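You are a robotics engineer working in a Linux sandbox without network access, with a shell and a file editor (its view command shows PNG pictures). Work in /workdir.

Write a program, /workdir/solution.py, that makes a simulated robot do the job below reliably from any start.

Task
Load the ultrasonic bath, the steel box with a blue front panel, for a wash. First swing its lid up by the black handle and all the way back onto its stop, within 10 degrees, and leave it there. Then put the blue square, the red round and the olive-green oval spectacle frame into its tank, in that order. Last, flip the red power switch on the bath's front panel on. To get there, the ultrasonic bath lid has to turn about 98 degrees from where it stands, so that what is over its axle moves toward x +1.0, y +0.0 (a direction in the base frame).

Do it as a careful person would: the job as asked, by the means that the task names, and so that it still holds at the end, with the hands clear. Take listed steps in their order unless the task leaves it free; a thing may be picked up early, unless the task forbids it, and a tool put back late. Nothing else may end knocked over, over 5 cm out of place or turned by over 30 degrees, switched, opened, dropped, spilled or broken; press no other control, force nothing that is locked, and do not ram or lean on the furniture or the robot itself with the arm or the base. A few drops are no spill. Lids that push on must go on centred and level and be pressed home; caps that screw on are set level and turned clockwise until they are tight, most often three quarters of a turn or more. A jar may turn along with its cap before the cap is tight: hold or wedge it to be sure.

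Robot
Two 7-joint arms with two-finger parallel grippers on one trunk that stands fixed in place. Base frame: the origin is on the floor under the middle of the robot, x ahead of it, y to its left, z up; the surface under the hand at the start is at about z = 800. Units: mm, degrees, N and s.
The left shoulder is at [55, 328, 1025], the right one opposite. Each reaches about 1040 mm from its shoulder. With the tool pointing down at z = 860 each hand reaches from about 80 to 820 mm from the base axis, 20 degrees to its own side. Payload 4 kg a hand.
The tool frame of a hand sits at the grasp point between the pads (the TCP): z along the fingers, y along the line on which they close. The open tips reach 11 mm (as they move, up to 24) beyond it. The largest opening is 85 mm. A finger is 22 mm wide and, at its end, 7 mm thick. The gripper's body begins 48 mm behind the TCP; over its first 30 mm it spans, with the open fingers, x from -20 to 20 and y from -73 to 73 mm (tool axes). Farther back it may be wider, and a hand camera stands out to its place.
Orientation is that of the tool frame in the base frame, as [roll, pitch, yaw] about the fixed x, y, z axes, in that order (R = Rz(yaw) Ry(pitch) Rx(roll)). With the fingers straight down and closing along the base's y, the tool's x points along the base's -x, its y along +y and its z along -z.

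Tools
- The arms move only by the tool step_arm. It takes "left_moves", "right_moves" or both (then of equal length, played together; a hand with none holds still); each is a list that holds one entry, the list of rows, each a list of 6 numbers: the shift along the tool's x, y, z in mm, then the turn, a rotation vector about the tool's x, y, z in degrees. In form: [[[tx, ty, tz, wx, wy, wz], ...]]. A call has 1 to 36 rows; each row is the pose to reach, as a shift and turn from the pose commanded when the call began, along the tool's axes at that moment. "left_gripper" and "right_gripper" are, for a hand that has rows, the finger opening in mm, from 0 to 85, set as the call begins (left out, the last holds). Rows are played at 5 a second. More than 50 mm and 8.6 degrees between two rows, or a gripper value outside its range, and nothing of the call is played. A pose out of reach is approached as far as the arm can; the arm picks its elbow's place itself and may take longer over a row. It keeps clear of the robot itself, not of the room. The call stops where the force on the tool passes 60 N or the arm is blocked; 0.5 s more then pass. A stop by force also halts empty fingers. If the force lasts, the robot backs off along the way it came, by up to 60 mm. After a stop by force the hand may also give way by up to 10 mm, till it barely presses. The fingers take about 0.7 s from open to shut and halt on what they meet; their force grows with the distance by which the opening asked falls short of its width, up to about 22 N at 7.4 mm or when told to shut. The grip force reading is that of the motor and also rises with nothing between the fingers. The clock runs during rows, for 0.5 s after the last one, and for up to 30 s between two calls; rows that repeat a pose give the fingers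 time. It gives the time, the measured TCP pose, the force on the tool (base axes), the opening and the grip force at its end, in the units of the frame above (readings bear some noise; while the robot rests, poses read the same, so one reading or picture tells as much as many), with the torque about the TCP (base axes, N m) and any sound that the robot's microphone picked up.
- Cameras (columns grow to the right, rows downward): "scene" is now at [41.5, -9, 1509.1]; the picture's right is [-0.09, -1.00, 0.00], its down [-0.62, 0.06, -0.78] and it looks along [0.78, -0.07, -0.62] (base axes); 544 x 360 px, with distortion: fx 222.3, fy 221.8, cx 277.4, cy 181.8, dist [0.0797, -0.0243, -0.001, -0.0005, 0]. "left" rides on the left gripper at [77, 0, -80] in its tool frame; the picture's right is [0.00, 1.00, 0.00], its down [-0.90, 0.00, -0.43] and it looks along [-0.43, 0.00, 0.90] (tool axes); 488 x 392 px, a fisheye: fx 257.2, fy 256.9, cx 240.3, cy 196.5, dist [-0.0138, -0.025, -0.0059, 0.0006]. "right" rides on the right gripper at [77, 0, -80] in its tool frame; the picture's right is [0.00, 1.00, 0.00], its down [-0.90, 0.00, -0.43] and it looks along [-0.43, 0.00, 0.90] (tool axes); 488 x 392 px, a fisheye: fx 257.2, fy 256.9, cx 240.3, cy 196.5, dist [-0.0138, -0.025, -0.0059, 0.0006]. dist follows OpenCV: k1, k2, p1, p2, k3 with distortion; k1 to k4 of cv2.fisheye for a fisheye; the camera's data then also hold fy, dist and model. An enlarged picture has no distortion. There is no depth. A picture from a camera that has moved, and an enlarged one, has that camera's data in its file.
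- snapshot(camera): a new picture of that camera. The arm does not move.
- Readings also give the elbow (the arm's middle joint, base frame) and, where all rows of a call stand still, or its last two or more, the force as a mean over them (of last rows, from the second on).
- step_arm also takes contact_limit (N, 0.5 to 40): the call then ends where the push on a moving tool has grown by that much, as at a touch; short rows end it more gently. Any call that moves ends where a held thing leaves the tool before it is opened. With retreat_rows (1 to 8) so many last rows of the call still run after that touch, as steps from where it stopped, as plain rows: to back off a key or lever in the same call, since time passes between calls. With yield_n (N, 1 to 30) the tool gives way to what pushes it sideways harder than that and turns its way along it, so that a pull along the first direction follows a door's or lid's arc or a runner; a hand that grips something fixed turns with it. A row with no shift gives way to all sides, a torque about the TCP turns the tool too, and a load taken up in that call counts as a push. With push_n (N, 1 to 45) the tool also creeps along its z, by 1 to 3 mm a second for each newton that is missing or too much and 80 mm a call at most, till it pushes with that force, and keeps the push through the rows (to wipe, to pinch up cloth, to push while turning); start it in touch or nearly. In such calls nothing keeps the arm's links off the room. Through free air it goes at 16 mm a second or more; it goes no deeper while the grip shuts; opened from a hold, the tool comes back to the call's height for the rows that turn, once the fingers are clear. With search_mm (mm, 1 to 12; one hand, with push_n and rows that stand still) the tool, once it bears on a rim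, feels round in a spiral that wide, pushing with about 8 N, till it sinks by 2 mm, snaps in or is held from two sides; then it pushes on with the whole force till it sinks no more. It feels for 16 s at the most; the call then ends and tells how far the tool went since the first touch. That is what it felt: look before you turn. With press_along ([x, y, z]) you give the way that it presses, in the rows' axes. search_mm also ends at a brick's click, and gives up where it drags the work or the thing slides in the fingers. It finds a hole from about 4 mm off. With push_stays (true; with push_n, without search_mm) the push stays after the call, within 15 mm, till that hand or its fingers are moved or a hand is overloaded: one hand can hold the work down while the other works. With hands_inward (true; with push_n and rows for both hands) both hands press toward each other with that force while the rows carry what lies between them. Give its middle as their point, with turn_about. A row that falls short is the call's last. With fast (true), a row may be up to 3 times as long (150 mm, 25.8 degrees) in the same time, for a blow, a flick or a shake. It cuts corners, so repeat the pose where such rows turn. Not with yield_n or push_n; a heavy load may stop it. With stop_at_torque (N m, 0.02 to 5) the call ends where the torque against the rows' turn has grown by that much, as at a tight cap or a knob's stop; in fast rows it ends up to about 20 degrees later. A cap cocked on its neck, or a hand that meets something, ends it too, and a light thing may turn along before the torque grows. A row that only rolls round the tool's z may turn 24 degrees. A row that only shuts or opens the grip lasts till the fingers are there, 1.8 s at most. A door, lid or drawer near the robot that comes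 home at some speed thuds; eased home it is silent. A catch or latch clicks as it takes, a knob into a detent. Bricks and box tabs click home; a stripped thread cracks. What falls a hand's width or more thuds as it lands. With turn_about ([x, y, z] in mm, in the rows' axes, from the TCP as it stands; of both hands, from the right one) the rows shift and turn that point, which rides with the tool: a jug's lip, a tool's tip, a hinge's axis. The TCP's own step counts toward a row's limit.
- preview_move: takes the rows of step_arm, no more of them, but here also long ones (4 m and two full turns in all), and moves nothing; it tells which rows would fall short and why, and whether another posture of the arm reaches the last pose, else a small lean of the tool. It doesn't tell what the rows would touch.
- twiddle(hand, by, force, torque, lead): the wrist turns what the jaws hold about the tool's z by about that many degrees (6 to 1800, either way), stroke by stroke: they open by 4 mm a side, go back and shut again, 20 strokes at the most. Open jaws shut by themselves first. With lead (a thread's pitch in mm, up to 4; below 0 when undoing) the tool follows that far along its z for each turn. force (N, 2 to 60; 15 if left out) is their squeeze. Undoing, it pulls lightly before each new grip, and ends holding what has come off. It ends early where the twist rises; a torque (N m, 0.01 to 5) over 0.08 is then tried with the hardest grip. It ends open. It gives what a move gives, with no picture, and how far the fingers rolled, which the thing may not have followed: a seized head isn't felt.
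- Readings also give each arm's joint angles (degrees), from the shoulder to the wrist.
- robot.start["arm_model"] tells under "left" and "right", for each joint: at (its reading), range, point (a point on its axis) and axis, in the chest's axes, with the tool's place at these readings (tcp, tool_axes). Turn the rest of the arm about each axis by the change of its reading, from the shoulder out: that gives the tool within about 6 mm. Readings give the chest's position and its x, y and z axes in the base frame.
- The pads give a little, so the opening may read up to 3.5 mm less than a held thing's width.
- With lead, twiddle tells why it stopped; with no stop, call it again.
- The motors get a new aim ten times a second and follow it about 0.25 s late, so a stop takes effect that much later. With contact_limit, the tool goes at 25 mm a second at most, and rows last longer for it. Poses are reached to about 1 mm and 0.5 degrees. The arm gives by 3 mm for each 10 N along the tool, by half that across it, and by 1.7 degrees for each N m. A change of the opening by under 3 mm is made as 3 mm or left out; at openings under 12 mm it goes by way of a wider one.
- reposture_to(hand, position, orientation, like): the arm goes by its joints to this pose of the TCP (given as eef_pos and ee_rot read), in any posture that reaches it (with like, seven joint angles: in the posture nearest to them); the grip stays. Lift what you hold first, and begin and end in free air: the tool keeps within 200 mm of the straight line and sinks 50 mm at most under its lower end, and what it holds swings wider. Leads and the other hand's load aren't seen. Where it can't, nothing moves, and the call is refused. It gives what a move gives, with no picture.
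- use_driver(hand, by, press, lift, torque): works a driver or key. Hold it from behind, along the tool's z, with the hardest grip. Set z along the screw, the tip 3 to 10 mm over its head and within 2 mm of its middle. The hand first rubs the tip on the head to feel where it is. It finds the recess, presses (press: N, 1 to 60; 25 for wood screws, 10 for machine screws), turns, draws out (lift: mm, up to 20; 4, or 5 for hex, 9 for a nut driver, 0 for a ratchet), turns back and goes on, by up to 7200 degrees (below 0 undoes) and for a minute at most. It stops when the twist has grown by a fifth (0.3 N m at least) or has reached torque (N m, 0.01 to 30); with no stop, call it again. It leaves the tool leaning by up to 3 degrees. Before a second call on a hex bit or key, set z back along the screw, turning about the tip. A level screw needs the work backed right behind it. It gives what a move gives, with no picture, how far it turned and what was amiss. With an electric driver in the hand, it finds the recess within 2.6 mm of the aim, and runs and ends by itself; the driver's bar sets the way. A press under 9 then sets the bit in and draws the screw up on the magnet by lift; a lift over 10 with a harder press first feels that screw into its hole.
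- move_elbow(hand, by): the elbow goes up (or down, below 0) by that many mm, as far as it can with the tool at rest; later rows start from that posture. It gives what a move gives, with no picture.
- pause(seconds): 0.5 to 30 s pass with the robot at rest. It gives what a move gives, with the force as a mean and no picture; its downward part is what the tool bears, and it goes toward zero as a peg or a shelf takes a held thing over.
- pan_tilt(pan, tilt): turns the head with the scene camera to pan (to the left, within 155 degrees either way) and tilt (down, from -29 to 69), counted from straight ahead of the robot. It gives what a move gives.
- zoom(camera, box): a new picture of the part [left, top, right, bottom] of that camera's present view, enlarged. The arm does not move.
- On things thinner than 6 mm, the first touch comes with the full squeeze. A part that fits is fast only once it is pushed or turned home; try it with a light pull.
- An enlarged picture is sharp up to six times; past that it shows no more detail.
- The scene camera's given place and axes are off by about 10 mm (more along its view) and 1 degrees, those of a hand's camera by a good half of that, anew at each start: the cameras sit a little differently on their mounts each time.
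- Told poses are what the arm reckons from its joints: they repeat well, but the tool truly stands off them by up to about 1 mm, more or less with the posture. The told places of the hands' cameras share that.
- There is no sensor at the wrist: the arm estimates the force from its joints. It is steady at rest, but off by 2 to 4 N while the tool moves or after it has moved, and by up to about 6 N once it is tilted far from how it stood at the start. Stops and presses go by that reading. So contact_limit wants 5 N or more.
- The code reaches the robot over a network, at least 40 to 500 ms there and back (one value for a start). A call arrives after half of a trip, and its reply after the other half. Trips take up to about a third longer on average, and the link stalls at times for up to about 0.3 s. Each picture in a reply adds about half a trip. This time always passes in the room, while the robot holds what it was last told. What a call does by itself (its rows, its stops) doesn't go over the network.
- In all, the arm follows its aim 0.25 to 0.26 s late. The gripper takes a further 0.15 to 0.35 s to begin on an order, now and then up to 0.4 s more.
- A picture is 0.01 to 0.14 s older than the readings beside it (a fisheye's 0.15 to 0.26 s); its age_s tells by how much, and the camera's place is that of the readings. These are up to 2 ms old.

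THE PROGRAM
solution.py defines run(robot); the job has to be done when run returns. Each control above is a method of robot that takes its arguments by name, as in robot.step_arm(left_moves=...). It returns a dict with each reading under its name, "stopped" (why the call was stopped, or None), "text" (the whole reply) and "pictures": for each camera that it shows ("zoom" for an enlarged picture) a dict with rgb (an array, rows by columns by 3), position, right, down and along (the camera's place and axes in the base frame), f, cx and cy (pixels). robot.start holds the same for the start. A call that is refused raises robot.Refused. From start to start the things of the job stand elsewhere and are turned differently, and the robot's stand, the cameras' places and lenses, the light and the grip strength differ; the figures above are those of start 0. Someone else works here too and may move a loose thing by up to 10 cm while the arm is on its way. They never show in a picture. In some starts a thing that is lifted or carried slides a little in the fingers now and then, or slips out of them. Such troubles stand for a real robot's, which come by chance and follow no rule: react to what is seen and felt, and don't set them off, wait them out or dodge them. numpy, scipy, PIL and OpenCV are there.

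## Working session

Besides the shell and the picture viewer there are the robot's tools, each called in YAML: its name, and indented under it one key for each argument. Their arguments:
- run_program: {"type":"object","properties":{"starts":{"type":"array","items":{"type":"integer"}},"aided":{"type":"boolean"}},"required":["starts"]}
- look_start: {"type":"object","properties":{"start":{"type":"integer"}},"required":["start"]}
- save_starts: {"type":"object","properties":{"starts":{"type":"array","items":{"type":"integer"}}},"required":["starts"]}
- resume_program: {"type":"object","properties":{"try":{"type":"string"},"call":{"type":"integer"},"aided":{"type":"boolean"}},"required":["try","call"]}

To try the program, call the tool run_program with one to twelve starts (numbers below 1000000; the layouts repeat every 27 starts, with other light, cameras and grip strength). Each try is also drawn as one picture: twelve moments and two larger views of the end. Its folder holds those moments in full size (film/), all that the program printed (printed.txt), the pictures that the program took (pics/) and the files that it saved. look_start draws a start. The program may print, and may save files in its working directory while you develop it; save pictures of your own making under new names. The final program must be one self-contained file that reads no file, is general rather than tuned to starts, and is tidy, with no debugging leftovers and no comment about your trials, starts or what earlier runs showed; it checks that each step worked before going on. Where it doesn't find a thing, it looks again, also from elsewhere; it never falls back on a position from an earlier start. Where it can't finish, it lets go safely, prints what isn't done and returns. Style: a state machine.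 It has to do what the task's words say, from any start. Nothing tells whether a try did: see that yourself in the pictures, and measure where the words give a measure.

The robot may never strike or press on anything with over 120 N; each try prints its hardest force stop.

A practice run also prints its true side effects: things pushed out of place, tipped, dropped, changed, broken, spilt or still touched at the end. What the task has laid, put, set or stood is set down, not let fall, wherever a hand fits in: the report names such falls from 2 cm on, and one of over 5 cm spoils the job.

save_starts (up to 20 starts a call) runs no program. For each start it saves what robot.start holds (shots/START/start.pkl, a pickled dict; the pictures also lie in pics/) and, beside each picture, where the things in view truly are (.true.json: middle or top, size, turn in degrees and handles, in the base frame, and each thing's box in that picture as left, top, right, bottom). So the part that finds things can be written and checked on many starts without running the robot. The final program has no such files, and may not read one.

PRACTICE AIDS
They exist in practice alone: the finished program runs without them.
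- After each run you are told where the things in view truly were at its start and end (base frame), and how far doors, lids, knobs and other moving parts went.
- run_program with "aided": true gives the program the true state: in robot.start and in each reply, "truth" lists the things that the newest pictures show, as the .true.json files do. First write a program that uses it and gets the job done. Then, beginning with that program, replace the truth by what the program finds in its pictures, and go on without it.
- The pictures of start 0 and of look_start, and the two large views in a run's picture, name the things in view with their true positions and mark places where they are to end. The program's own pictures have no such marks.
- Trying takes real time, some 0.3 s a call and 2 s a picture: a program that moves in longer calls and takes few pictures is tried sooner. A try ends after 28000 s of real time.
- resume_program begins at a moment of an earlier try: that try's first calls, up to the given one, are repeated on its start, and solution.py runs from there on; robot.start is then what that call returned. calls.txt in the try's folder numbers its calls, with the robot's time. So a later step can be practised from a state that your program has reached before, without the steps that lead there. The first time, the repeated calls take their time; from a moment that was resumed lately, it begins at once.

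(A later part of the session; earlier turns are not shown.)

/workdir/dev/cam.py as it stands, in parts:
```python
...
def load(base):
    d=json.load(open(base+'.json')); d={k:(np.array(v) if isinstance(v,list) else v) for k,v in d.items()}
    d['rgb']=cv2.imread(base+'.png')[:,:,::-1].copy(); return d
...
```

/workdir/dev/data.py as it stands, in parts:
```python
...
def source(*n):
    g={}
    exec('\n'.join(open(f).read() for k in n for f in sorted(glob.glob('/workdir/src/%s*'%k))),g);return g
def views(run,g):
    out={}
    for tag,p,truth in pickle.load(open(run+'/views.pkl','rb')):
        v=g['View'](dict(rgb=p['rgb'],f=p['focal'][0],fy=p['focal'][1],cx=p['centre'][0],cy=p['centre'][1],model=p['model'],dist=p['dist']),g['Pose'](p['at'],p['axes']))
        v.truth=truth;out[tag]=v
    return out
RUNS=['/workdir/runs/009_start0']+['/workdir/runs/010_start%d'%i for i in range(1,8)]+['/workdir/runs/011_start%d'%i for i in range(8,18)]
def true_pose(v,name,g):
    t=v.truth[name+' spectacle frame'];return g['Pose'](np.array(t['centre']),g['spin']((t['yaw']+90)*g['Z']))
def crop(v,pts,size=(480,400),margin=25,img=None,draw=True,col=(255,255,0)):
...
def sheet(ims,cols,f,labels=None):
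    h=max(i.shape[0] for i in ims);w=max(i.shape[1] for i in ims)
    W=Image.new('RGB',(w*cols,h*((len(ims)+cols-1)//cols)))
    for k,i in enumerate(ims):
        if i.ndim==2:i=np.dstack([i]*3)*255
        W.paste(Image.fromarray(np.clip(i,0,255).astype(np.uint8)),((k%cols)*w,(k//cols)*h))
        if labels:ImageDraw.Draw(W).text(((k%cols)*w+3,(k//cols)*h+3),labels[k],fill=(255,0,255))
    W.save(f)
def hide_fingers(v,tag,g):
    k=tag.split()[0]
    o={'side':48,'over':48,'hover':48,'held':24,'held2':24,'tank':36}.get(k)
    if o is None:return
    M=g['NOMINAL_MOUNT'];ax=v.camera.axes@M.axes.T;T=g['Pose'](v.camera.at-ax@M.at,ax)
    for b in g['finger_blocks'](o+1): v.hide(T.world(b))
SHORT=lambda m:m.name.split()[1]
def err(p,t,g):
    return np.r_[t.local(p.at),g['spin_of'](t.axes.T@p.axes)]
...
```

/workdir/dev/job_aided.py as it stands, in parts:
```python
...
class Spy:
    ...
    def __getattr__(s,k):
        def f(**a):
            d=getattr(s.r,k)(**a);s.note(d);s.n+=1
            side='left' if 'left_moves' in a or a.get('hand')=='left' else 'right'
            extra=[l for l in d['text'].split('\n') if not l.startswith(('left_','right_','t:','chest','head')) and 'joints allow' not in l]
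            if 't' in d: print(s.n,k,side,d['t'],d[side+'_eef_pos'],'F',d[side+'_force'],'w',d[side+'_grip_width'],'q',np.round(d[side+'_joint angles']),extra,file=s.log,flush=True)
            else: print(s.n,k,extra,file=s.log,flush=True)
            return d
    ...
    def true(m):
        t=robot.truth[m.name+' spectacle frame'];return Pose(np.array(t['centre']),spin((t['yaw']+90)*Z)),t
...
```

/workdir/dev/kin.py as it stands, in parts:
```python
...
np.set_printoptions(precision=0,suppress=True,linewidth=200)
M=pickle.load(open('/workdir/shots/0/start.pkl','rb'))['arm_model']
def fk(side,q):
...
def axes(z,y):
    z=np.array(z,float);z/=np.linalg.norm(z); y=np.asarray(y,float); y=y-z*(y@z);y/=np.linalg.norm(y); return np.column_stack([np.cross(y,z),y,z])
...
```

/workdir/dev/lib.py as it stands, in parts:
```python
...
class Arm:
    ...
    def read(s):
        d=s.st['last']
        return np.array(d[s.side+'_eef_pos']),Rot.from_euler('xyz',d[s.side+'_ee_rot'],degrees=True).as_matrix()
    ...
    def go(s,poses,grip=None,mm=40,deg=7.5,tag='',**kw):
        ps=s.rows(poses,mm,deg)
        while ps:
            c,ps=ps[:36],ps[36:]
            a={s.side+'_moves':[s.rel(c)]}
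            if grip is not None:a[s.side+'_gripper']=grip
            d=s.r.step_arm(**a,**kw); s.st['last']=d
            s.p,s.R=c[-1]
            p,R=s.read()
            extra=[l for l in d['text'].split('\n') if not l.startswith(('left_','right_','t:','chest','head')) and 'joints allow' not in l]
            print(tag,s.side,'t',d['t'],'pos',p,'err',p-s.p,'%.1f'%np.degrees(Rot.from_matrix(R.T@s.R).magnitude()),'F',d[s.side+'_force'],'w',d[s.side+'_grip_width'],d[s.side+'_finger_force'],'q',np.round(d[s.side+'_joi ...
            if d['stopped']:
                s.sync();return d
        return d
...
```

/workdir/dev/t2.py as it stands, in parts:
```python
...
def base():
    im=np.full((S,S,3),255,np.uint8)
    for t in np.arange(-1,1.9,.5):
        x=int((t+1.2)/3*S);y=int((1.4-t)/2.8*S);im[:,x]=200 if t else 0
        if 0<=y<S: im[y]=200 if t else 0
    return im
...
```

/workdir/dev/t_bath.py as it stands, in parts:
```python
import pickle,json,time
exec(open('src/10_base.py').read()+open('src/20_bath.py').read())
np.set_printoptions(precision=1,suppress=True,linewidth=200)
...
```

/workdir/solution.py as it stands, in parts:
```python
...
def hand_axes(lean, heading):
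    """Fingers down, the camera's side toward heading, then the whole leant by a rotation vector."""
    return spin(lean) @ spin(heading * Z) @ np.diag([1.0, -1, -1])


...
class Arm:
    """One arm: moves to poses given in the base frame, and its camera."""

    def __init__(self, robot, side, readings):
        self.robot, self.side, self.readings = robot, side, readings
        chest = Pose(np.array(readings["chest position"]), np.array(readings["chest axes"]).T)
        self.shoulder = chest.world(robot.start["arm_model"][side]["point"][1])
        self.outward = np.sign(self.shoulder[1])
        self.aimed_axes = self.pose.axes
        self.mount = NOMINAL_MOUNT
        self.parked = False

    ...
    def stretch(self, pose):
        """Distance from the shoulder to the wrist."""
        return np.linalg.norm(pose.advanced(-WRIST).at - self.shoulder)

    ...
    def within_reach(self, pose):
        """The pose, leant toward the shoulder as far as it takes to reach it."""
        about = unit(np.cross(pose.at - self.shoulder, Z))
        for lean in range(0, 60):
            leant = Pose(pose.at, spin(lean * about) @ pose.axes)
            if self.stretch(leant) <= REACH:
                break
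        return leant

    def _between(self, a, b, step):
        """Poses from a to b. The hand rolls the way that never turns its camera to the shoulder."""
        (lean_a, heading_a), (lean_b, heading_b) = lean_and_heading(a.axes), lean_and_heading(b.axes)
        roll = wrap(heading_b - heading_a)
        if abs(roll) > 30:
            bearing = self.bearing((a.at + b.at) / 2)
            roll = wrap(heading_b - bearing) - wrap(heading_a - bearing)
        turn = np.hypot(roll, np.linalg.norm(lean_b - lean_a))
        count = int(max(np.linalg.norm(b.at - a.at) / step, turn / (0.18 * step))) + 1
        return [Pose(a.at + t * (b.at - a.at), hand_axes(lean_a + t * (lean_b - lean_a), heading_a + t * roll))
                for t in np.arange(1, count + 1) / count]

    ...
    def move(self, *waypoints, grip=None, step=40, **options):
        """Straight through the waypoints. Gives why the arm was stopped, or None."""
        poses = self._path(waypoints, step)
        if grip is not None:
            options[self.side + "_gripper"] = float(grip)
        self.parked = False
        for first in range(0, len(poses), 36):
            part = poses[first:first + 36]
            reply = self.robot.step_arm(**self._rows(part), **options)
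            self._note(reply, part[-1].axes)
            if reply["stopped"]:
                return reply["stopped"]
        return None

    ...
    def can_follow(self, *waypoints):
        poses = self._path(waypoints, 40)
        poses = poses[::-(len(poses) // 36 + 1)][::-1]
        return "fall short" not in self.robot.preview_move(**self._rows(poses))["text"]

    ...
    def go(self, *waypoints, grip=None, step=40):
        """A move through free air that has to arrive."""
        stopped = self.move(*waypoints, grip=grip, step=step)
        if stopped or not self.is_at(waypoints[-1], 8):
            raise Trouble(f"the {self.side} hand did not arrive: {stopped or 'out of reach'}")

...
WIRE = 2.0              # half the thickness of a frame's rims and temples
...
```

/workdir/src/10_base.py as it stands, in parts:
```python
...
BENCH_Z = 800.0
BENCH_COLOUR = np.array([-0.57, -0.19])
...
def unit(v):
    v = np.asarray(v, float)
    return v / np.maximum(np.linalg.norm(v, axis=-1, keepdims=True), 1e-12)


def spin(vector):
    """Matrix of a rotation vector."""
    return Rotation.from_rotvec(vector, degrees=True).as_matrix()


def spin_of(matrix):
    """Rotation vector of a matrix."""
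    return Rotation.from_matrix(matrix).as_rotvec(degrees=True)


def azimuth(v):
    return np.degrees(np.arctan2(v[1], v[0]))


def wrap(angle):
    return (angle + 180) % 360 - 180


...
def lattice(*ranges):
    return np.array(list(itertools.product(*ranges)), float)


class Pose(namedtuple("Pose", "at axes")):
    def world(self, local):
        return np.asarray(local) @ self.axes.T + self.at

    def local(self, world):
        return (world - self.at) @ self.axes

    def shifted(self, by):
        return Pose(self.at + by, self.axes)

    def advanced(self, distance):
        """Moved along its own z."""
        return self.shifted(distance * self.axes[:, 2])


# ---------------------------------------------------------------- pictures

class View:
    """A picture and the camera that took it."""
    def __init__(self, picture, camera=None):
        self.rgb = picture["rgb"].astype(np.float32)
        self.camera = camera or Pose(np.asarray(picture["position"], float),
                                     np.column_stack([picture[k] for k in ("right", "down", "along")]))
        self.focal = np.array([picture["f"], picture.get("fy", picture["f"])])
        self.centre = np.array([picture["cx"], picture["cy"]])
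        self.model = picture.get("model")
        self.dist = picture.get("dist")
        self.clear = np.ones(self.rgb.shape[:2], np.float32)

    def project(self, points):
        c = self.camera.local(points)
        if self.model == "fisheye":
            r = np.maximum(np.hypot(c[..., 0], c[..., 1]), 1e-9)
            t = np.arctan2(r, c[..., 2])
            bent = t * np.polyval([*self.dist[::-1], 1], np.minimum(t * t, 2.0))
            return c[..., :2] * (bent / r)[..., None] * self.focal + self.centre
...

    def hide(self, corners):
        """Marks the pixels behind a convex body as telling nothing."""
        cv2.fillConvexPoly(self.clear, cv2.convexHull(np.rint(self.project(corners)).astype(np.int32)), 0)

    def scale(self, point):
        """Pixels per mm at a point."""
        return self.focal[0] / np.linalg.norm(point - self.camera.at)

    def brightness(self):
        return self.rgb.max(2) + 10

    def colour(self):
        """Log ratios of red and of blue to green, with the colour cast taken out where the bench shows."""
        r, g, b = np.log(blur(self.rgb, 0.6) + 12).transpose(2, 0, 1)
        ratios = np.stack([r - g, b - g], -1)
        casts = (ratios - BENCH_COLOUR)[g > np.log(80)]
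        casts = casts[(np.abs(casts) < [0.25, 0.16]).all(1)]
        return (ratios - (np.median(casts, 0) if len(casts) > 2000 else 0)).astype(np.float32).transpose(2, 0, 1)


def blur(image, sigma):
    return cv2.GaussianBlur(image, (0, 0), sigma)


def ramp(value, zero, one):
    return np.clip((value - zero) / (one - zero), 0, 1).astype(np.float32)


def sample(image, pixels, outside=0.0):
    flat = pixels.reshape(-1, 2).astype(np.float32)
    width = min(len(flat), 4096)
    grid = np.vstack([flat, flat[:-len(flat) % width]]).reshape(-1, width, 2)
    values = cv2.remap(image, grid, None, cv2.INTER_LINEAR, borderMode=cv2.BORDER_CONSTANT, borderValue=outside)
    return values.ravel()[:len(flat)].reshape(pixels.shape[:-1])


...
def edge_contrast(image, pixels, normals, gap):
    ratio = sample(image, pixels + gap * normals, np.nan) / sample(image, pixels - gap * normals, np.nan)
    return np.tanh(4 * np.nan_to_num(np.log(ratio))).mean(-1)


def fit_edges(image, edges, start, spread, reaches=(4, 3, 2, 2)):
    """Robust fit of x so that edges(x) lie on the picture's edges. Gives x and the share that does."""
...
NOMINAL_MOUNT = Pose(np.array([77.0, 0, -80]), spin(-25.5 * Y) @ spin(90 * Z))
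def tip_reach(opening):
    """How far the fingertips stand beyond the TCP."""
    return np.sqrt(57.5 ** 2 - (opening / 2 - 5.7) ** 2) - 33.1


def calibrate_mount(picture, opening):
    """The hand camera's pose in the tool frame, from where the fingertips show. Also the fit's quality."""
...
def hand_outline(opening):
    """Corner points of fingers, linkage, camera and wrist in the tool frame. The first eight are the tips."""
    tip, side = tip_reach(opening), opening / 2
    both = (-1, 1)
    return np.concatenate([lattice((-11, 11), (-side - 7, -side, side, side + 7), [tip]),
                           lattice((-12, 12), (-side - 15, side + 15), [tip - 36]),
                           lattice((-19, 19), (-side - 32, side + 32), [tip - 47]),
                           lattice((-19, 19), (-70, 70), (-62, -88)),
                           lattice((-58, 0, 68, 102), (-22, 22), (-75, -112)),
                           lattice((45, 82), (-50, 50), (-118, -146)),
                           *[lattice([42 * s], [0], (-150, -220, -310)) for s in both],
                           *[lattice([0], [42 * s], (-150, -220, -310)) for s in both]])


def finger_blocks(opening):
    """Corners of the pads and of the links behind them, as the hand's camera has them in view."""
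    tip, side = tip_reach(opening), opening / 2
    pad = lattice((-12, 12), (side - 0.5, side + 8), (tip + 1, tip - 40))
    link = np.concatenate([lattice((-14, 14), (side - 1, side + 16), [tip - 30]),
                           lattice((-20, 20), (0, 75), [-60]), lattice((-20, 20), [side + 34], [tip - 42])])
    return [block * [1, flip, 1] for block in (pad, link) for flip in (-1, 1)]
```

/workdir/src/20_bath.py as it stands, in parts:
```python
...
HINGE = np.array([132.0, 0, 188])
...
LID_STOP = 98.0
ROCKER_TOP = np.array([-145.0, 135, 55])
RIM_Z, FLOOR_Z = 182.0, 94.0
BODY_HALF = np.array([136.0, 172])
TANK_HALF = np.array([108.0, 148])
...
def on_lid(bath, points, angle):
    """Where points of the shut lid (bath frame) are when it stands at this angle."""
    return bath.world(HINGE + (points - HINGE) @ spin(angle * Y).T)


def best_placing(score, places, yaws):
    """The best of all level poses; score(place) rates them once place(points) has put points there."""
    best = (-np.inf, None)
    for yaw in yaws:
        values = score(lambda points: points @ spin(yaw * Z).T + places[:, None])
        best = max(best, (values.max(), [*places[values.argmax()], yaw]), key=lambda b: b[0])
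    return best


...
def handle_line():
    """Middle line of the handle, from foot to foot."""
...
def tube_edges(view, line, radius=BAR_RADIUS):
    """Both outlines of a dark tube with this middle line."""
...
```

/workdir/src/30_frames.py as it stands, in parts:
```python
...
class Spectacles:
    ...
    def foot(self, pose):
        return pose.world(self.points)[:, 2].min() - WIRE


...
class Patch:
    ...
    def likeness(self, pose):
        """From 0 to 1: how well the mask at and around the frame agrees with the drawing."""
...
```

```bash
cd /workdir && cat >> src/20_bath.py <<'E'


def lid_angle(view, bath):
    """How far the lid stands open, from where its handle shows, or None."""
    image, line = view.brightness(), handle_line()[2:-2]
    trials = lattice(np.arange(0, LID_STOP + 4, 0.4), range(-6, 7, 2))
    lines = np.array([on_lid(bath, line + shift * Y, angle) for angle, shift in trials])
    start = trials[edge_contrast(blur(image, 1.0), *tube_edges(view, lines), 2.5).argmax()]
    x, quality = fit_edges(blur(image, 0.6), lambda x: tube_edges(view, on_lid(bath, line + [x[2], x[1], 0], x[0])),
                           [*start, 0], [2, 4, 4])
    return x[0] if quality > 0.5 else None


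def reds_on_panel(view, bath, middle, half):
    """Those points (bath frame) of a 1 mm grid before the panel that show a bright red."""
    red, blue = view.colour()
    points = middle + lattice([0], range(-half[0], half[0] + 1), range(-half[1], half[1] + 1))
    mask = ramp(red + np.minimum(blue, 0), 0.4, 0.9) * ramp(view.rgb[..., 0], 50, 90)
    return points[sample(mask, view.project(bath.world(points))) > 0.5]
E
cat > dev/t8.py <<'E'
from data import *
g=source(10,20,30);F=g['FRAMES'];Z=g['Z'];Pose=g['Pose']
for r in RUNS:
    V=views(r,g);c=V['scene'].truth['ultrasonic bath lid']['centre'];tb=g['bath_pose']([c[0]+2,c[1],800,0])
    bath=g['fit_bath'](V['handle'],g['find_bath'](V['scene']))
    a=[(g['lid_angle'](V[t],bath),V[t].truth['ultrasonic bath lid']['now']) for t in('handle','lid1','lid2')]
    no=[g['lid_angle'](V[t],bath) for t in('tank oval','sw1','over oval')]
    k=[g['reds_on_panel'](V[t],bath,np.array([-142,135,46]),(30,30)) for t in('sw1','sw2')]
    d=[len(g['reds_on_panel'](V[t],g['find_bath'](V['scene']),np.array([-137,-20,55]),(55,30))) for t in('scene2','scene3')]
    print(r[-7:],np.array([x-y if x is not None else np.nan for x,y in a]),no,[len(x) for x in k],tb.local(bath.world(k[0].mean(0))),tb.local(bath.world(k[1].mean(0))),d)
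E
cd dev && python3 t8.py
```

```text
_start0 [-0.38 -0.23  0.08] [None, None, None] [825, 992] [-141.01  135.74   48.64] [-141.01  137.29   48.56] [0, 768]
_start1 [-0.7  -0.22  0.08] [None, None, None] [839, 988] [-140.63  134.12   47.36] [-140.63  134.23   48.01] [0, 532]
_start2 [-0.38  0.04  0.23] [None, None, None] [847, 1006] [-140.38  133.74   44.19] [-140.37  134.18   45.06] [0, 841]
_start3 [-0.86  0.26  0.39] [None, None, None] [833, 1013] [-141.71  137.53   49.09] [-141.71  137.25   48.25] [0, 456]
_start4 [-0.36  0.13  0.33] [None, None, None] [796, 948] [-142.59  137.41   49.18] [-142.59  136.89   47.98] [0, 839]
_start5 [-0.44 -0.27 -0.04] [None, None, None] [696, 930] [-141.88  135.54   48.68] [-141.88  136.13   47.23] [0, 570]
_start6 [-0.6   0.    0.16] [None, None, None] [801, 1000] [-141.62  136.48   48.94] [-141.62  136.65   47.92] [0, 696]
_start7 [-0.71 -0.01  0.26] [None, None, None] [770, 998] [-141.51  135.91   49.63] [-141.51  135.65   47.47] [0, 650]
_start8 [-0.53  0.08  0.19] [None, None, None] [822, 1011] [-142.32  136.95   48.6 ] [-142.32  136.78   48.15] [0, 309]
_start9 [-0.43  0.22  0.02] [None, None, None] [844, 989] [-139.15  135.94   44.28] [-139.15  135.6    44.75] [0, 818]
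start10 [-0.56 -0.11  0.02] [None, None, None] [820, 1004] [-291.65  136.99   50.47] [-291.64  136.09   48.41] [0, 699]
start11 [-0.35 -0.    0.  ] [None, None, None] [788, 941] [-141.23  135.22   47.13] [-141.23  134.99   45.58] [0, 548]
start12 [-0.34 -0.07 -0.04] [None, None, None] [754, 924] [-140.22  135.31   47.1 ] [-140.22  135.54   46.11] [0, 579]
start13 [-0.46 -0.03  0.04] [None, None, None] [812, 995] [-141.71  135.8    48.31] [-141.71  135.31   47.63] [0, 594]
start14 [-0.42 -0.05  0.23] [None, None, None] [847, 1019] [-142.5   134.8    48.13] [-142.5   135.61   48.39] [0, 681]
start15 [-0.5   0.05  0.04] [None, None, None] [780, 903] [-141.16  137.05   48.42] [-141.16  136.74   47.54] [0, 653]
start16 [-0.43 -0.29 -0.28] [None, None, None] [746, 934] [-141.78  136.09   50.31] [-141.78  134.94   47.76] [0, 622]
start17 [-0.4  -0.04  0.04] [None, None, None] [780, 911] [-142.35  136.97   47.95] [-142.35  136.97   47.98] [0, 724]
```

```bash
cd /workdir/dev && cat > t9.py <<'E'
from data import *
g=source(10,20,30);F=g['FRAMES'];Z=g['Z'];Pose=g['Pose']
res={}
for r in RUNS[:12]:
    V=views(r,g);v=V['tank oval'];hide_fingers(v,'tank',g);base=v.project
    for lvl in(0,930,945,960,975):
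        v.project=lambda p:base(p+0.28*np.maximum(lvl-np.asarray(p)[...,2:],0)*Z)
        for m in F:
            t=true_pose(v,SHORT(m),g)
            if t.at[2]<890:continue
            P=[g['Patch'](m,v,m.mask(v,t.at),t.at)]
            p=t
            for s in(3,1):_,p=g['refine_frame'](P,p,s,894)
            res.setdefault((SHORT(m),lvl),[]).append([P[0].likeness(p),*err(p,t,g)])
for k in sorted(res):print(k,'min %.2f'%np.min(res[k],0)[0],np.median(res[k],0),np.std(res[k],0)[1:])
E
python3 t9.py
```

```text
('oval', 0) min 0.62 [ 0.88  0.39 -0.65  1.46  0.75 -6.    0.02] [1.3  1.87 2.19 3.5  5.04 0.47]
('oval', 930) min 0.61 [ 0.9   0.48 -0.    1.26  0.37 -4.   -0.04] [1.62 1.86 1.28 3.07 6.03 0.37]
('oval', 945) min 0.60 [ 0.86  0.47  1.67  0.99 -0.   -5.98 -0.16] [1.26 2.17 1.29 2.84 4.78 0.7 ]
('oval', 960) min 0.58 [ 0.84  0.28  2.6  -0.64 -0.   -5.   -0.02] [1.11 2.45 2.09 2.45 4.42 0.51]
('oval', 975) min 0.56 [ 0.86 -0.36  4.22 -0.65  0.   -4.   -0.08] [1.29 1.71 0.99 0.94 5.05 0.67]
('round', 0) min 0.30 [ 0.62  0.4  -0.62  0.91  0.37 -2.94  0.  ] [1.62 1.67 1.3  1.41 2.49 0.55]
('round', 930) min 0.29 [ 0.64  0.36  0.65  0.65  1.12 -0.97  0.  ] [1.57 3.76 1.9  2.81 2.5  1.28]
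('round', 945) min 0.29 [ 0.62 -0.    0.16  0.    0.41  0.    0.  ] [0.94 1.8  1.58 1.9  1.66 0.82]
('round', 960) min 0.28 [ 0.6  -1.33  0.95 -0.65  0.    0.    0.  ] [1.27 3.62 1.84 1.88 2.   0.92]
('round', 975) min 0.28 [ 0.59 -3.25  0.95 -1.3   0.    0.    0.  ] [1.23 1.26 2.11 2.24 1.1  0.66]
('square', 0) min 0.83 [ 0.88  4.04 -1.3   0.65  0.   -8.    0.04] [1.63 2.15 1.62 1.12 1.2  0.36]
('square', 930) min 0.84 [ 0.89  3.9  -1.3  -0.62  0.   -1.97  0.  ] [1.76 2.02 2.4  1.58 1.28 0.44]
('square', 945) min 0.84 [ 0.89  0.   -0.65  0.    0.75 -0.    0.  ] [1.48 2.08 1.81 0.87 0.77 0.73]
('square', 960) min 0.82 [ 0.88 -3.9   0.65  1.3   1.5  -0.    0.  ] [1.48 2.13 2.09 1.43 0.77 0.73]
('square', 975) min 0.82 [ 0.87 -3.9   0.65 -2.6   0.    0.    0.  ] [0.56 1.83 2.22 1.12 1.23 0.32]
```

```bash
cd /workdir && python3 - <<'E'
s=open('src/10_base.py').read()
s=s.replace('''        self.clear = np.ones(self.rgb.shape[:2], np.float32)

    def project(self, points):
        c = self.camera.local(points)
''','''        self.clear = np.ones(self.rgb.shape[:2], np.float32)
        self.water_z = None     # set for things under water, which look nearer and paler

    def project(self, points):
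        if self.water_z is not None:
            points = points + 0.28 * np.maximum(self.water_z - points[..., 2:], 0) * Z
        c = self.camera.local(points)
''')
s=s.replace('''        return (ratios - (np.median(casts, 0) if len(casts) > 2000 else 0)).astype(np.float32).transpose(2, 0, 1)
''','''        if len(casts) > 2000:
            ratios -= np.median(casts, 0).astype(np.float32)
        return ratios.transpose(2, 0, 1) * (1 if self.water_z is None else 1.6)
''')
open('src/10_base.py','w').write(s)
E
cd dev; cat > t9.py <<'E'
from data import *
g=source(10,20,30);F=g['FRAMES'];Z=g['Z'];Pose=g['Pose']
res={};ims=[]
for r in RUNS:
    V=views(r,g);v=V['tank oval'];hide_fingers(v,'tank',g);v.water_z=945
    c=np.array(v.truth['ultrasonic tank']['centre']);c[2]=894
    for m in F:
        t=true_pose(v,SHORT(m),g)
        if t.at[2]<890:continue
        q,p=g['search_frame'](m,[v],c,170)
        res.setdefault(SHORT(m),[]).append([q,*(p.at-t.at),g['wrap'](2*(g['azimuth'](p.axes[:,1])-g['azimuth'](t.axes[:,1])))/2,p.axes[2,2]] if p else [0]*6)
        if q<0.7:ims+=[crop(v,t.world(m.points),(200,300),25,img=i,draw=False) for i in(None,m.mask(v,c))]
    v=V['tank square'] if 'tank square' in V else None
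    if v:
        hide_fingers(v,'tank',g);v.water_z=945
        res.setdefault('absent',[]).append([g['search_frame'](m,[v],c,170)[0] for m in F[1:]])
for k in res:print(k,'min',np.min(res[k],0),'med',np.median(res[k],0),'max',np.max(res[k],0))
if ims:sheet(ims[:20],10,'/workdir/pics/m2.png')
print(len(ims))
E
python3 t9.py
```

```text
square min [ 0.88 -5.65 -3.39 -3.4  -2.49  0.99] med [0.91 0.05 1.41 1.9  1.49 1.  ] max [0.92 2.35 2.56 3.97 2.73 1.  ]
round min [ 0.69 -3.85 -1.29 -2.75 -3.    0.98] med [ 0.83  0.8   1.27  0.25 -0.    1.  ] max [0.88 3.44 3.07 7.57 1.25 1.  ]
oval min [ 0.71 -4.5  -0.64 -5.85 -3.51 -0.99] med [ 0.94  0.57  1.34  0.23 -0.39  0.99] max [  0.95   8.01 103.82   8.91   0.73   1.  ]
absent min [0. 0.] med [0. 0.] max [0.   0.41]
2
```

```bash
cd /workdir/dev; sed -i 's/if q<0.7:ims+=\[crop(v,t.world(m.points),(200,300),25,img=i,draw=False)/if np.linalg.norm(p.at-t.at)>12:ims+=[crop(v,np.r_[t.world(m.points),p.world(m.points)],(500,400),45,img=i)/; s/sheet(ims\[:20\],10/sheet(ims[:4],2/' t9.py && python3 t9.py | tail -1
```

```text
6
```

View /workdir/pics/m2.png

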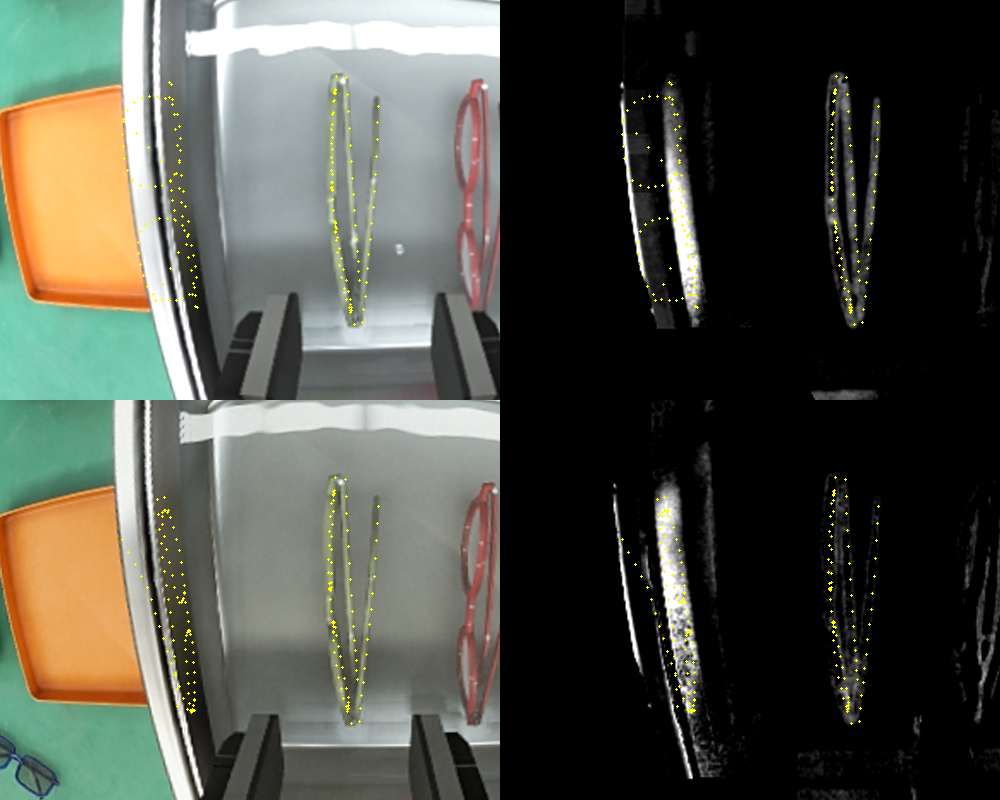

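```bash
cd /workdir && python3 - <<'E'
s=open('src/10_base.py').read()
a=s.index("    def hide(self, corners):");b=s.index("    def scale(self")
s=s[:a]+'''    def cover(self, corners):
        """1 on the pixels that a convex body takes up, else 0."""
        hull = cv2.convexHull(np.rint(self.project(corners)).astype(np.int32))
        return cv2.fillConvexPoly(np.zeros_like(self.clear), hull, 1)

    def hide(self, corners):
        self.clear *= 1 - self.cover(corners)

'''+s[b:]
a=s.index("    def colour(self):");b=s.index("def blur(")
s=s[:a]+'''    def colour(self):
        """Log ratios of red and of blue to green. The bench, or the steel under water, tells their cast."""
        r, g, b = np.log(blur(self.rgb, 0.6) + 12).transpose(2, 0, 1)
        ratios = np.stack([r - g, b - g])
        if self.water_z is not None:
            return [2 * (c - blur(c * self.clear, 25) / (blur(self.clear, 25) + 1e-3)) for c in ratios]
        casts = ratios[:, g > np.log(80)].T - BENCH_COLOUR
        casts = casts[(np.abs(casts) < [0.25, 0.16]).all(1)]
        return ratios - np.median(casts, 0)[:, None, None].astype(np.float32) if len(casts) > 2000 else ratios


'''+s[b:]
s=s.replace('''        self.clear = np.ones(self.rgb.shape[:2], np.float32)
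        self.water_z = None     # set for things under water, which look nearer and paler
''','''        self.clear = np.ones(self.rgb.shape[:2], np.float32)    # 0 where what is sought can't show
        self.water_z = None                                     # things under water look nearer and paler
''')
open('src/10_base.py','w').write(s)
s=open('src/20_bath.py').read()
s=s.replace("RIM_Z, FLOOR_Z = 182.0, 94.0","RIM_Z, WATER_Z, FLOOR_Z = 182.0, 145.0, 94.0")
s=s.replace('''def best_placing(''','''def box(half, bottom, top):
    return lattice((-half[0], half[0]), (-half[1], half[1]), (bottom, top))


def in_tank(bath, point):
    local = bath.local(point)
    return (np.abs(local[:2]) < TANK_HALF).all() and local[2] < RIM_Z


def narrowed(view, bath, place):
    """The view, narrowed to the tank if the place lies in it, else to what the bath doesn't hide."""
    if in_tank(bath, place):
        view.water_z = bath.at[2] + WATER_Z
        view.clear *= view.cover(bath.world(box(TANK_HALF, FLOOR_Z, FLOOR_Z + 30)))
    else:
        view.hide(bath.world(box(BODY_HALF, 0, RIM_Z)))
    return view


def best_placing(''')
open('src/20_bath.py','w').write(s)
E
cd dev; sed -i "s/;v.water_z=945/;c=np.array(v.truth['ultrasonic tank']['centre']);g['narrowed'](v,g['bath_pose']([c[0],c[1],800,0]),c)/" t9.py; python3 t9.py
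```

```text
square min [ 0.89 -5.1  -1.88 -1.45 -4.    0.99] med [0.91 0.57 1.19 2.45 0.97 1.  ] max [0.93 2.65 3.3  4.2  4.72 1.  ]
round min [ 0.81 -1.96 -0.58 -2.1  -4.53  0.98] med [ 0.87  0.76  1.5   1.81 -0.    1.  ] max [0.89 5.65 4.37 9.48 1.25 1.  ]
oval min [ 0.91 -1.54 -0.69 -4.   -1.05  0.95] med [ 0.93  0.68  1.1  -0.41 -0.32  1.  ] max [ 0.95  6.9   2.53 10.86  0.73  1.  ]
absent min [0.   0.17] med [0.   0.31] max [0.   0.42]
2
```

```bash
cd /workdir && cat > src/40_arm.py <<'E'


# ---------------------------------------------------------------- the arms

WRIST = 310.0           # from the TCP back to the wrist's middle
REACH = 724.0           # from the shoulder to the wrist, with the elbow still a little bent
TRAVEL_Z = BENCH_Z + 265


class Trouble(Exception):
    """A step can't go on as planned."""


def hand_axes(lean, heading):
    """Fingers down, the camera's side toward heading, then the whole leant by a rotation vector."""
    return spin(lean) @ spin(heading * Z) @ np.diag([1.0, -1, -1])


def lean_and_heading(axes):
    lean = turn_between(-Z, axes[:, 2])
    return lean, azimuth(spin(-lean) @ axes[:, 0])


class Arm:
    """One arm: moves to poses given in the base frame, and its camera."""

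    def __init__(self, robot, side, readings):
        self.robot, self.side, self.readings = robot, side, readings
        chest = Pose(np.array(readings["chest position"]), np.array(readings["chest axes"]).T)
        self.shoulder = chest.world(robot.start["arm_model"][side]["point"][1])
        self.outward = np.sign(self.shoulder[1])
        self.rest = Pose(np.array([420, 530 * self.outward, BENCH_Z + 340]), hand_axes(0 * X, 45 * self.outward))
        self.aimed_axes = self.pose.axes
        self.mount = NOMINAL_MOUNT

    @property
    def pose(self):
        return Pose(np.array(self.readings[self.side + "_eef_pos"]),
                    Rotation.from_euler("xyz", self.readings[self.side + "_ee_rot"], degrees=True).as_matrix())

    @property
    def opening(self):
        return self.readings[self.side + "_grip_width"]

    @property
    def parked(self):
        return self.is_at(self.rest, 20)

    def is_at(self, pose, tolerance):
        return (np.linalg.norm(self.pose.at - pose.at) < tolerance
                and np.linalg.norm(spin_of(pose.axes.T @ self.pose.axes)) < 3)

    def settle(self):
        self.readings.update(self.robot.pause(seconds=0.5))

    def picture(self):
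        self.settle()
        return self.robot.snapshot(camera=self.side)["pictures"][self.side]

    def look(self):
        view = View(self.picture(), self.pose.carry(self.mount))
        for block in finger_blocks(self.opening):
            view.hide(self.pose.world(block))
        return view

    def calibrate(self, picture):
        mount, quality = calibrate_mount(picture, self.opening)
        if quality > 0.7:
            self.mount = mount
        return quality > 0.7

    def stretch(self, pose):
        """Distance from the shoulder to the wrist."""
        return np.linalg.norm(pose.advanced(-WRIST).at - self.shoulder, axis=-1)

    def bearing(self, point):
        return azimuth(point - self.shoulder)

    def within_reach(self, pose):
        """The pose, leant toward the shoulder as far as it takes to reach it."""
        about = unit(np.cross(pose.at - self.shoulder, Z))
        for lean in range(0, 60):
            leant = Pose(pose.at, spin(lean * about) @ pose.axes)
            if self.stretch(leant) <= REACH:
                break
        return leant

    def above(self, pose):
        return self.within_reach(pose.shifted(max(TRAVEL_Z - pose.at[2], 0) * Z))

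    def _between(self, a, b, step):
        """Poses from a to b. The hand rolls the way that never turns its camera to the shoulder."""
        (lean_a, heading_a), (lean_b, heading_b) = lean_and_heading(a.axes), lean_and_heading(b.axes)
        roll = wrap(heading_b - heading_a)
        if abs(roll) > 30:
            bearing = self.bearing((a.at + b.at) / 2)
            roll = wrap(heading_b - bearing) - wrap(heading_a - bearing)
        turn = np.hypot(roll, np.linalg.norm(lean_b - lean_a))
        count = int(max(np.linalg.norm(b.at - a.at) / step, turn / (0.18 * step))) + 1
        return [Pose(a.at + t * (b.at - a.at), hand_axes(lean_a + t * (lean_b - lean_a), heading_a + t * roll))
                for t in np.arange(1, count + 1) / count]

    def _path(self, waypoints, step):
        poses = [Pose(self.pose.at, self.aimed_axes)]
        for waypoint in waypoints:
            poses += self._between(poses[-1], waypoint, step)
        return poses[1:]

    def _rows(self, poses):
        base = Pose(self.pose.at, self.aimed_axes)
        return {self.side + "_moves": [[[*base.local(p.at).tolist(), *spin_of(base.axes.T @ p.axes).tolist()]
                                        for p in poses]]}

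    def _note(self, reply, aimed_axes):
        self.readings.update(reply)
        off = np.linalg.norm(spin_of(aimed_axes.T @ self.pose.axes))
        self.aimed_axes = self.pose.axes if reply["stopped"] or off > 2 else aimed_axes

    def move(self, *waypoints, grip=None, step=40, **options):
        """Straight through the waypoints. Gives why the arm was stopped, or None."""
        poses = self._path(waypoints, step)
        if grip is not None:
            options[self.side + "_gripper"] = float(grip)
        for start in range(0, len(poses), 36):
            part = poses[start:start + 36]
            reply = self.robot.step_arm(**self._rows(part), **options)
            self._note(reply, part[-1].axes)
            if reply["stopped"]:
                return reply["stopped"]
        return None

    def go(self, *waypoints, grip=None, step=40):
        """A move through free air that has to arrive."""
        stopped = self.move(*waypoints, grip=grip, step=step)
        if stopped or not self.is_at(waypoints[-1], 8):
            raise Trouble(f"the {self.side} hand did not arrive: {stopped or 'out of reach'}")

    def set_grip(self, opening):
        """Opens or shuts the fingers in place; gives the opening that came of it."""
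        rows = {self.side + "_moves": [[[0.0] * 6] * 4], self.side + "_gripper": float(np.clip(opening, 0, 85))}
        self._note(self.robot.step_arm(**rows), self.aimed_axes)
        return self.opening

    def can_follow(self, *waypoints):
        poses = self._path(waypoints, 40)
        poses = poses[::-(len(poses) // 36 + 1)][::-1]
        return "fall short" not in self.robot.preview_move(**self._rows(poses))["text"]

    def unwind(self):
        """Through the joints to the resting place, ending with the elbow up and the wrist untwisted."""
        bearing = self.bearing(self.rest.at)
        like = [-self.outward * bearing, 15, 0, 85, 0, 80, abs(bearing) - 45]
        self._note(self.robot.reposture_to(
            hand=self.side, position=self.rest.at.tolist(), like=[float(q) for q in like],
            orientation=Rotation.from_matrix(self.rest.axes).as_euler("xyz", degrees=True).tolist()), self.rest.axes)

    def _route(self, goals):
        poses = [self.above(Pose(self.pose.at, self.aimed_axes))]
        for goal in goals:
            poses += [self.within_reach(p) for p in self._between(poses[-1], self.above(goal), 160)]
        return poses

    def travel(self, *goals, grip=None):
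        """Up, and across everything on the bench to above each goal in turn."""
        if not self.can_follow(*self._route(goals)):
            self.park(afresh=True)
            if not self.can_follow(*self._route(goals)):
                raise Trouble(f"the {self.side} arm finds no way")
        self.go(*self._route(goals), grip=grip)
        if self.readings[self.side + "_elbow"][2] < TRAVEL_Z + 50:
            self._note(self.robot.move_elbow(hand=self.side, by=150), self.aimed_axes)

    def park(self, afresh=False):
        if not self.parked:
            stopped = self.move(*self._route([self.rest]))
            if stopped:
                raise Trouble(f"the {self.side} hand was stopped on its way out: {stopped}")
        shoulder_lift = self.readings[self.side + "_joint angles"][1]
        if afresh or not self.parked or shoulder_lift < 0:
            self.unwind()
E
cat > src/50_plan.py <<'E'


# ---------------------------------------------------------------- planning a frame's way into the tank

APPROACH = 45.0
SLOTS = (-72, 0, 72)    # where the frames are to stand, along the tank
Grasp = namedtuple("Grasp", "point along width tip_z opening")
Transfer = namedtuple("Transfer", "arm grasp pick place")


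def bath_clearance(bath, points):
    """The least gap between these points and the bath with its lid open."""
    p = bath.local(points)
    beside, above = (np.abs(p[:, :2]) - BODY_HALF).max(1), p[:, 2] - RIM_Z
    inside = (TANK_HALF - np.abs(p[:, :2])).min(1)
    body = np.maximum(np.maximum(beside, above), inside)
    lid = np.maximum(HINGE[0] - 8 + 0.14 * above - p[:, 0], np.abs(p[:, 1]) - BODY_HALF[1])
    return min(body.min(), lid.min())


def gap(a, b):
    return np.linalg.norm(a[:, None] - b[None], axis=-1).min() if len(b) else np.inf


def pad_points(opening):
    side = opening / 2
    return lattice((-11, 0, 11), (-side - 7, -side, side, side + 7), tip_reach(opening) - np.arange(0, 37, 9))


def grasps(model, pose, others):
    """Pinches from above: over the bridge of a standing frame, or across a lens of one that lies."""
    along = unit(pose.axes[:, 1] * [1, 1, 0])
    across = np.cross(Z, along)
    points = pose.world(model.points)
    standing = abs(pose.axes[2, 2]) > 0.75
    found = []
    for station, margin in itertools.product((0, 24, -24) if standing else (35, -35), (22, 12)):
        part = points[np.abs(model.points[:, 1] - station) < 13]
        side = part @ across
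        level = pose.world([0, station, 10])[2] if standing else part[[side.argmin(), side.argmax()], 2].min()
        tip_z = max(level - 10, model.foot(pose) + 3)
        point = pose.world([0, station, 0])
        point = point + across * ((side.min() + side.max()) / 2 - point @ across)
        width = np.ptp(side) + 2 * WIRE
        grasp = Grasp(np.array([*point[:2], tip_z + 10]), along, width, tip_z, min(width + margin, 85))
        room = gap(pinch_pose(grasp, azimuth(along), 0, 0).world(pad_points(grasp.opening)), others)
        found.append((-min(room, 7), grasp))
    return [grasp for _, grasp in sorted(found, key=first)]


def pinch_pose(grasp, heading, lengthwise, sideways):
    """The hand on a grasp, leant in the plane of its pads and then about the frame's length."""
    upright = hand_axes(0 * X, heading)
    axes = spin(sideways * upright[:, 0]) @ spin(lengthwise * upright[:, 1]) @ upright
    pose = Pose(grasp.point, axes).advanced(10 - tip_reach(grasp.width))
    return pose.shifted((grasp.tip_z - pose.world(pad_points(grasp.width))[:, 2].min()) * Z)


def usable(arm, bath, pose, opening):
    """The arm reaches this pose and the point it approaches from, and the hand has room there."""
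    if max(arm.stretch(pose), arm.stretch(pose.advanced(-APPROACH))) > REACH:
        return False
    outline = pose.world(hand_outline(opening))
    return (abs(wrap(lean_and_heading(pose.axes)[1] - arm.bearing(pose.at))) < 125
            and outline[outline @ pose.axes[:, 2] < pose.at @ pose.axes[:, 2] - 50, 2].min() > BENCH_Z + 40
            and min(bath_clearance(bath, outline - d * pose.axes[:, 2]) for d in (0, APPROACH)) > 8)


def plan_set_down(arm, bath, held, up, width, slot, others):
    """Cost and pose of the best set-down in the tank. The held points and their up are in the tool frame."""
    spots = lattice((-10, -30), range(-108, 109, 18), [FLOOR_Z])
    spot_costs = ((spots[:, 0] + 10) / 30) ** 2 + np.abs(spots[:, 1] - slot) / 24
    level = spin(turn_between(up, -Z))
    options = []
    for heading, tilt in lattice(range(-180, 180, 15), (0, -6, 6, -12, 12)):
        upright = bath.axes @ hand_axes(0 * X, heading)
        axes = spin(tilt * upright[:, 0]) @ upright @ level
        points = held @ axes.T @ bath.axes
        low, high = points.min(0), points.max(0)
        poses = Pose(bath.world(spots - [*(low + high)[:2] / 2, low[2] - WIRE]), axes)
        fits = (np.abs(spots[:, :2]) + (high - low)[:2] / 2 < TANK_HALF - 8).all(1) & (arm.stretch(poses) < REACH)
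        costs = spot_costs + (wrap(2 * heading) / 60) ** 2 + (tilt / 7) ** 2
        options += [(cost, Pose(at, axes)) for cost, at in zip(costs[fits], poses.at[fits])]
    moving = np.concatenate([held, pad_points(width + 12)])
    for cost, pose in sorted(options, key=first)[:300]:
        if usable(arm, bath, pose, width + 12) and gap(pose.world(moving), others) > 14:
            return cost, pose
    return np.inf, None


def plan_transfer(arms, bath, points, grasp, slot, others):
    """The arm, grip and set-down that take the least leaning, or None."""
    leans = sorted(lattice(range(-36, 37, 4), range(-16, 17, 4)), key=lambda a: a[0] ** 2 + 2 * a[1] ** 2)
    best, best_cost = None, np.inf
    for arm, flip in itertools.product(arms, (0, 180)):
        tried = set()
        for lengthwise, sideways in leans:
            cost = (lengthwise ** 2 + 2 * sideways ** 2) / 100 + 0.5 * arm.parked
            if cost >= best_cost:
                break
            pick = pinch_pose(grasp, azimuth(grasp.along) + flip, lengthwise, sideways)
            if lengthwise not in tried and usable(arm, bath, pick, grasp.opening):
                tried.add(lengthwise)
                more, place = plan_set_down(arm, bath, pick.local(points), Z @ pick.axes, grasp.width, slot, others)
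                if cost + more < best_cost:
                    best, best_cost = Transfer(arm, grasp, pick, place), cost + more
    return best
E
python3 - <<'E'
s=open('/workdir/src/10_base.py').read()
s=s.replace('''def azimuth(v):''','''def turn_between(a, b):
    """Rotation vector that takes the direction a to b."""
    about = np.cross(a, b)
    return unit(about) * np.degrees(np.arctan2(np.linalg.norm(about), a @ b))


def azimuth(v):''')
s=s.replace('''    def shifted(self, by):''','''    def carry(self, inner):
        """A pose given in this one's axes, in the base frame."""
        return Pose(self.world(inner.at), self.axes @ inner.axes)

    def relate(self, outer):
        """A pose given in the base frame, in this one's axes."""
        return Pose(self.local(outer.at), self.axes.T @ outer.axes)

    def shifted(self, by):''')
s=s.replace('''"""Corner points of fingers, linkage, camera and wrist in the tool frame. The first eight are the tips."""''','''"""Corner points of fingers, linkage, camera and wrist in the tool frame."""''')
open('/workdir/src/10_base.py','w').write(s)
E
cat > dev/t_plan.py <<'E'
from data import *
import time,json
g=source(10,20,30,40,50);F=g['FRAMES'];Z=g['Z'];Pose=g['Pose'];spin=g['spin']
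class R:pass
rng=np.random.default_rng(0);bad=0;n=0;T=[]
for s in range(27):
    r=R();r.start=pickle.load(open('/workdir/shots/%d/start.pkl'%s,'rb'));rd=dict(r.start)
    arms=[g['Arm'](r,k,rd) for k in('left','right')]
    t={}
    for f in glob.glob('/workdir/shots/%d/pics/*.true.json'%s):
        d=json.load(open(f));d=d if isinstance(d,list) else next(v for v in d.values() if isinstance(v,list))
        for x in d:t[x['name']]=x
    c=t['ultrasonic bath lid']['centre'];bath=g['bath_pose']([c[0]+2,c[1],800,0]);others=np.zeros((0,3));out=[]
    for m,slot in zip(F,g['SLOTS']):
        p=Pose(np.array(t[SHORT(m)+' spectacle frame']['centre']),np.eye(3))
        if len(sys.argv)>1:
            while 1:
                q=Pose(p.at+[*rng.uniform(-90,90,2),0],spin(rng.uniform(0,360)*Z)@spin(rng.choice([0,90,156,-80])*g['Y']));q=q.shifted((801-m.foot(q))*Z)
                if g['bath_clearance'](bath,q.world(m.points))>10:break
            p=q
        t0=time.process_time();P=None
        for gr in g['grasps'](m,p,others):
            P=g['plan_transfer'](arms,bath,p.world(m.points),gr,slot,others)
            if P:break
        T.append(time.process_time()-t0);n+=1
        if not P:bad+=1;print(s,m.name,'NO PLAN',bath.local(p.at),p.axes[:,1],p.axes[2]);continue
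        others=np.r_[others,P.place.world(P.pick.local(p.world(m.points)))]
        a,b=g['lean_and_heading'](P.pick.axes),g['lean_and_heading'](P.place.axes)
        out.append('%s %2.0f/%4.0f>%2.0f/%4.0f'%(P.arm.side[0],np.linalg.norm(a[0]),a[1],np.linalg.norm(b[0]),b[1]))
    if len(sys.argv)==1:print(s,' | '.join(out))
print(bad,n,np.max(T),np.median(T))
E
cd dev && python3 t_plan.py && python3 t_plan.py r
```

```text
0 r 14/  91>14/  -0 | l  8/  90> 8/ -15 | l  4/  90> 4/ -15
1 r  0/  90> 0/   0 | r  0/  90> 0/   0 | r  6/  90> 6/  -0
2 r  0/  90> 0/   0 | r  0/  90> 0/   0 | r  6/  90> 6/  -0
3 r  0/  90> 0/   0 | r  4/  90> 4/   0 | l  0/  90> 0/   0
4 r  0/  90> 0/   0 | r  0/  90> 0/   0 | r  0/  90> 0/   0
5 r  0/  90> 0/   0 | r  0/  90> 0/   0 | r  4/  90> 4/   0
6 r  0/  90> 0/   0 | r  0/  90> 0/   0 | l  0/  90> 0/   0
7 r 13/  90>13/   0 | l  8/  90> 8/ -15 | l  4/  90> 4/ -15
8 r  4/  90> 4/   0 | r  9/  90> 9/  -0 | l  4/  90> 4/   0
9 r  4/  90> 4/   0 | r  9/  90> 9/  -0 | l  8/  90> 8/   0
10 l  4/  90> 4/   0 | l  0/  90> 0/   0 | l  0/  90> 0/   0
11 r  0/  90> 0/   0 | r  6/  90> 6/  -0 | l  4/  90> 4/   0
12 r  0/  90> 0/   0 | r  0/  90> 0/   0 | r  0/  90> 0/   0
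13 r  0/  90> 0/   0 | r  0/  90> 0/   0 | l  0/  90> 0/   0
14 r  0/  90> 0/   0 | r  4/  90> 4/   0 | l  4/  90> 4/   0
15 r  0/  90> 0/   0 | r  0/  90> 0/   0 | r  6/  90> 6/  -0
16 r 13/  90>13/   0 | l  8/  90> 8/   0 | l  4/  90> 4/   0
17 r  0/  90> 0/   0 | r  0/  90> 0/   0 | l  0/  90> 0/   0
18 r  0/  90> 0/   0 | r  0/  90> 0/   0 | r  0/  90> 0/   0
19 r  0/  90> 0/   0 | r  6/  90> 6/  -0 | l  4/  90> 4/   0
20 r  0/  90> 0/   0 | r  0/  90> 0/   0 | r  0/  90> 0/   0
21 r  0/  90> 0/   0 | r  0/  90> 0/   0 | r  6/  90> 6/  -0
22 r  0/  90> 0/   0 | r  0/  90> 0/   0 | r  0/  90> 0/   0
23 r  0/  90> 0/   0 | r  0/  90> 0/   0 | r  0/  90> 0/   0
24 r  0/  90> 0/   0 | r  0/  90> 0/   0 | r  0/  90> 0/   0
25 r  0/  90> 0/   0 | l  4/  90> 4/ -15 | l  0/  90> 0/   0
26 r  0/  90> 0/   0 | r  0/  90> 0/   0 | r  4/  90> 4/   0
0 81 0.4299697949999999 0.146675793
0 81 1.244765881000001 0.19454657600000047
```

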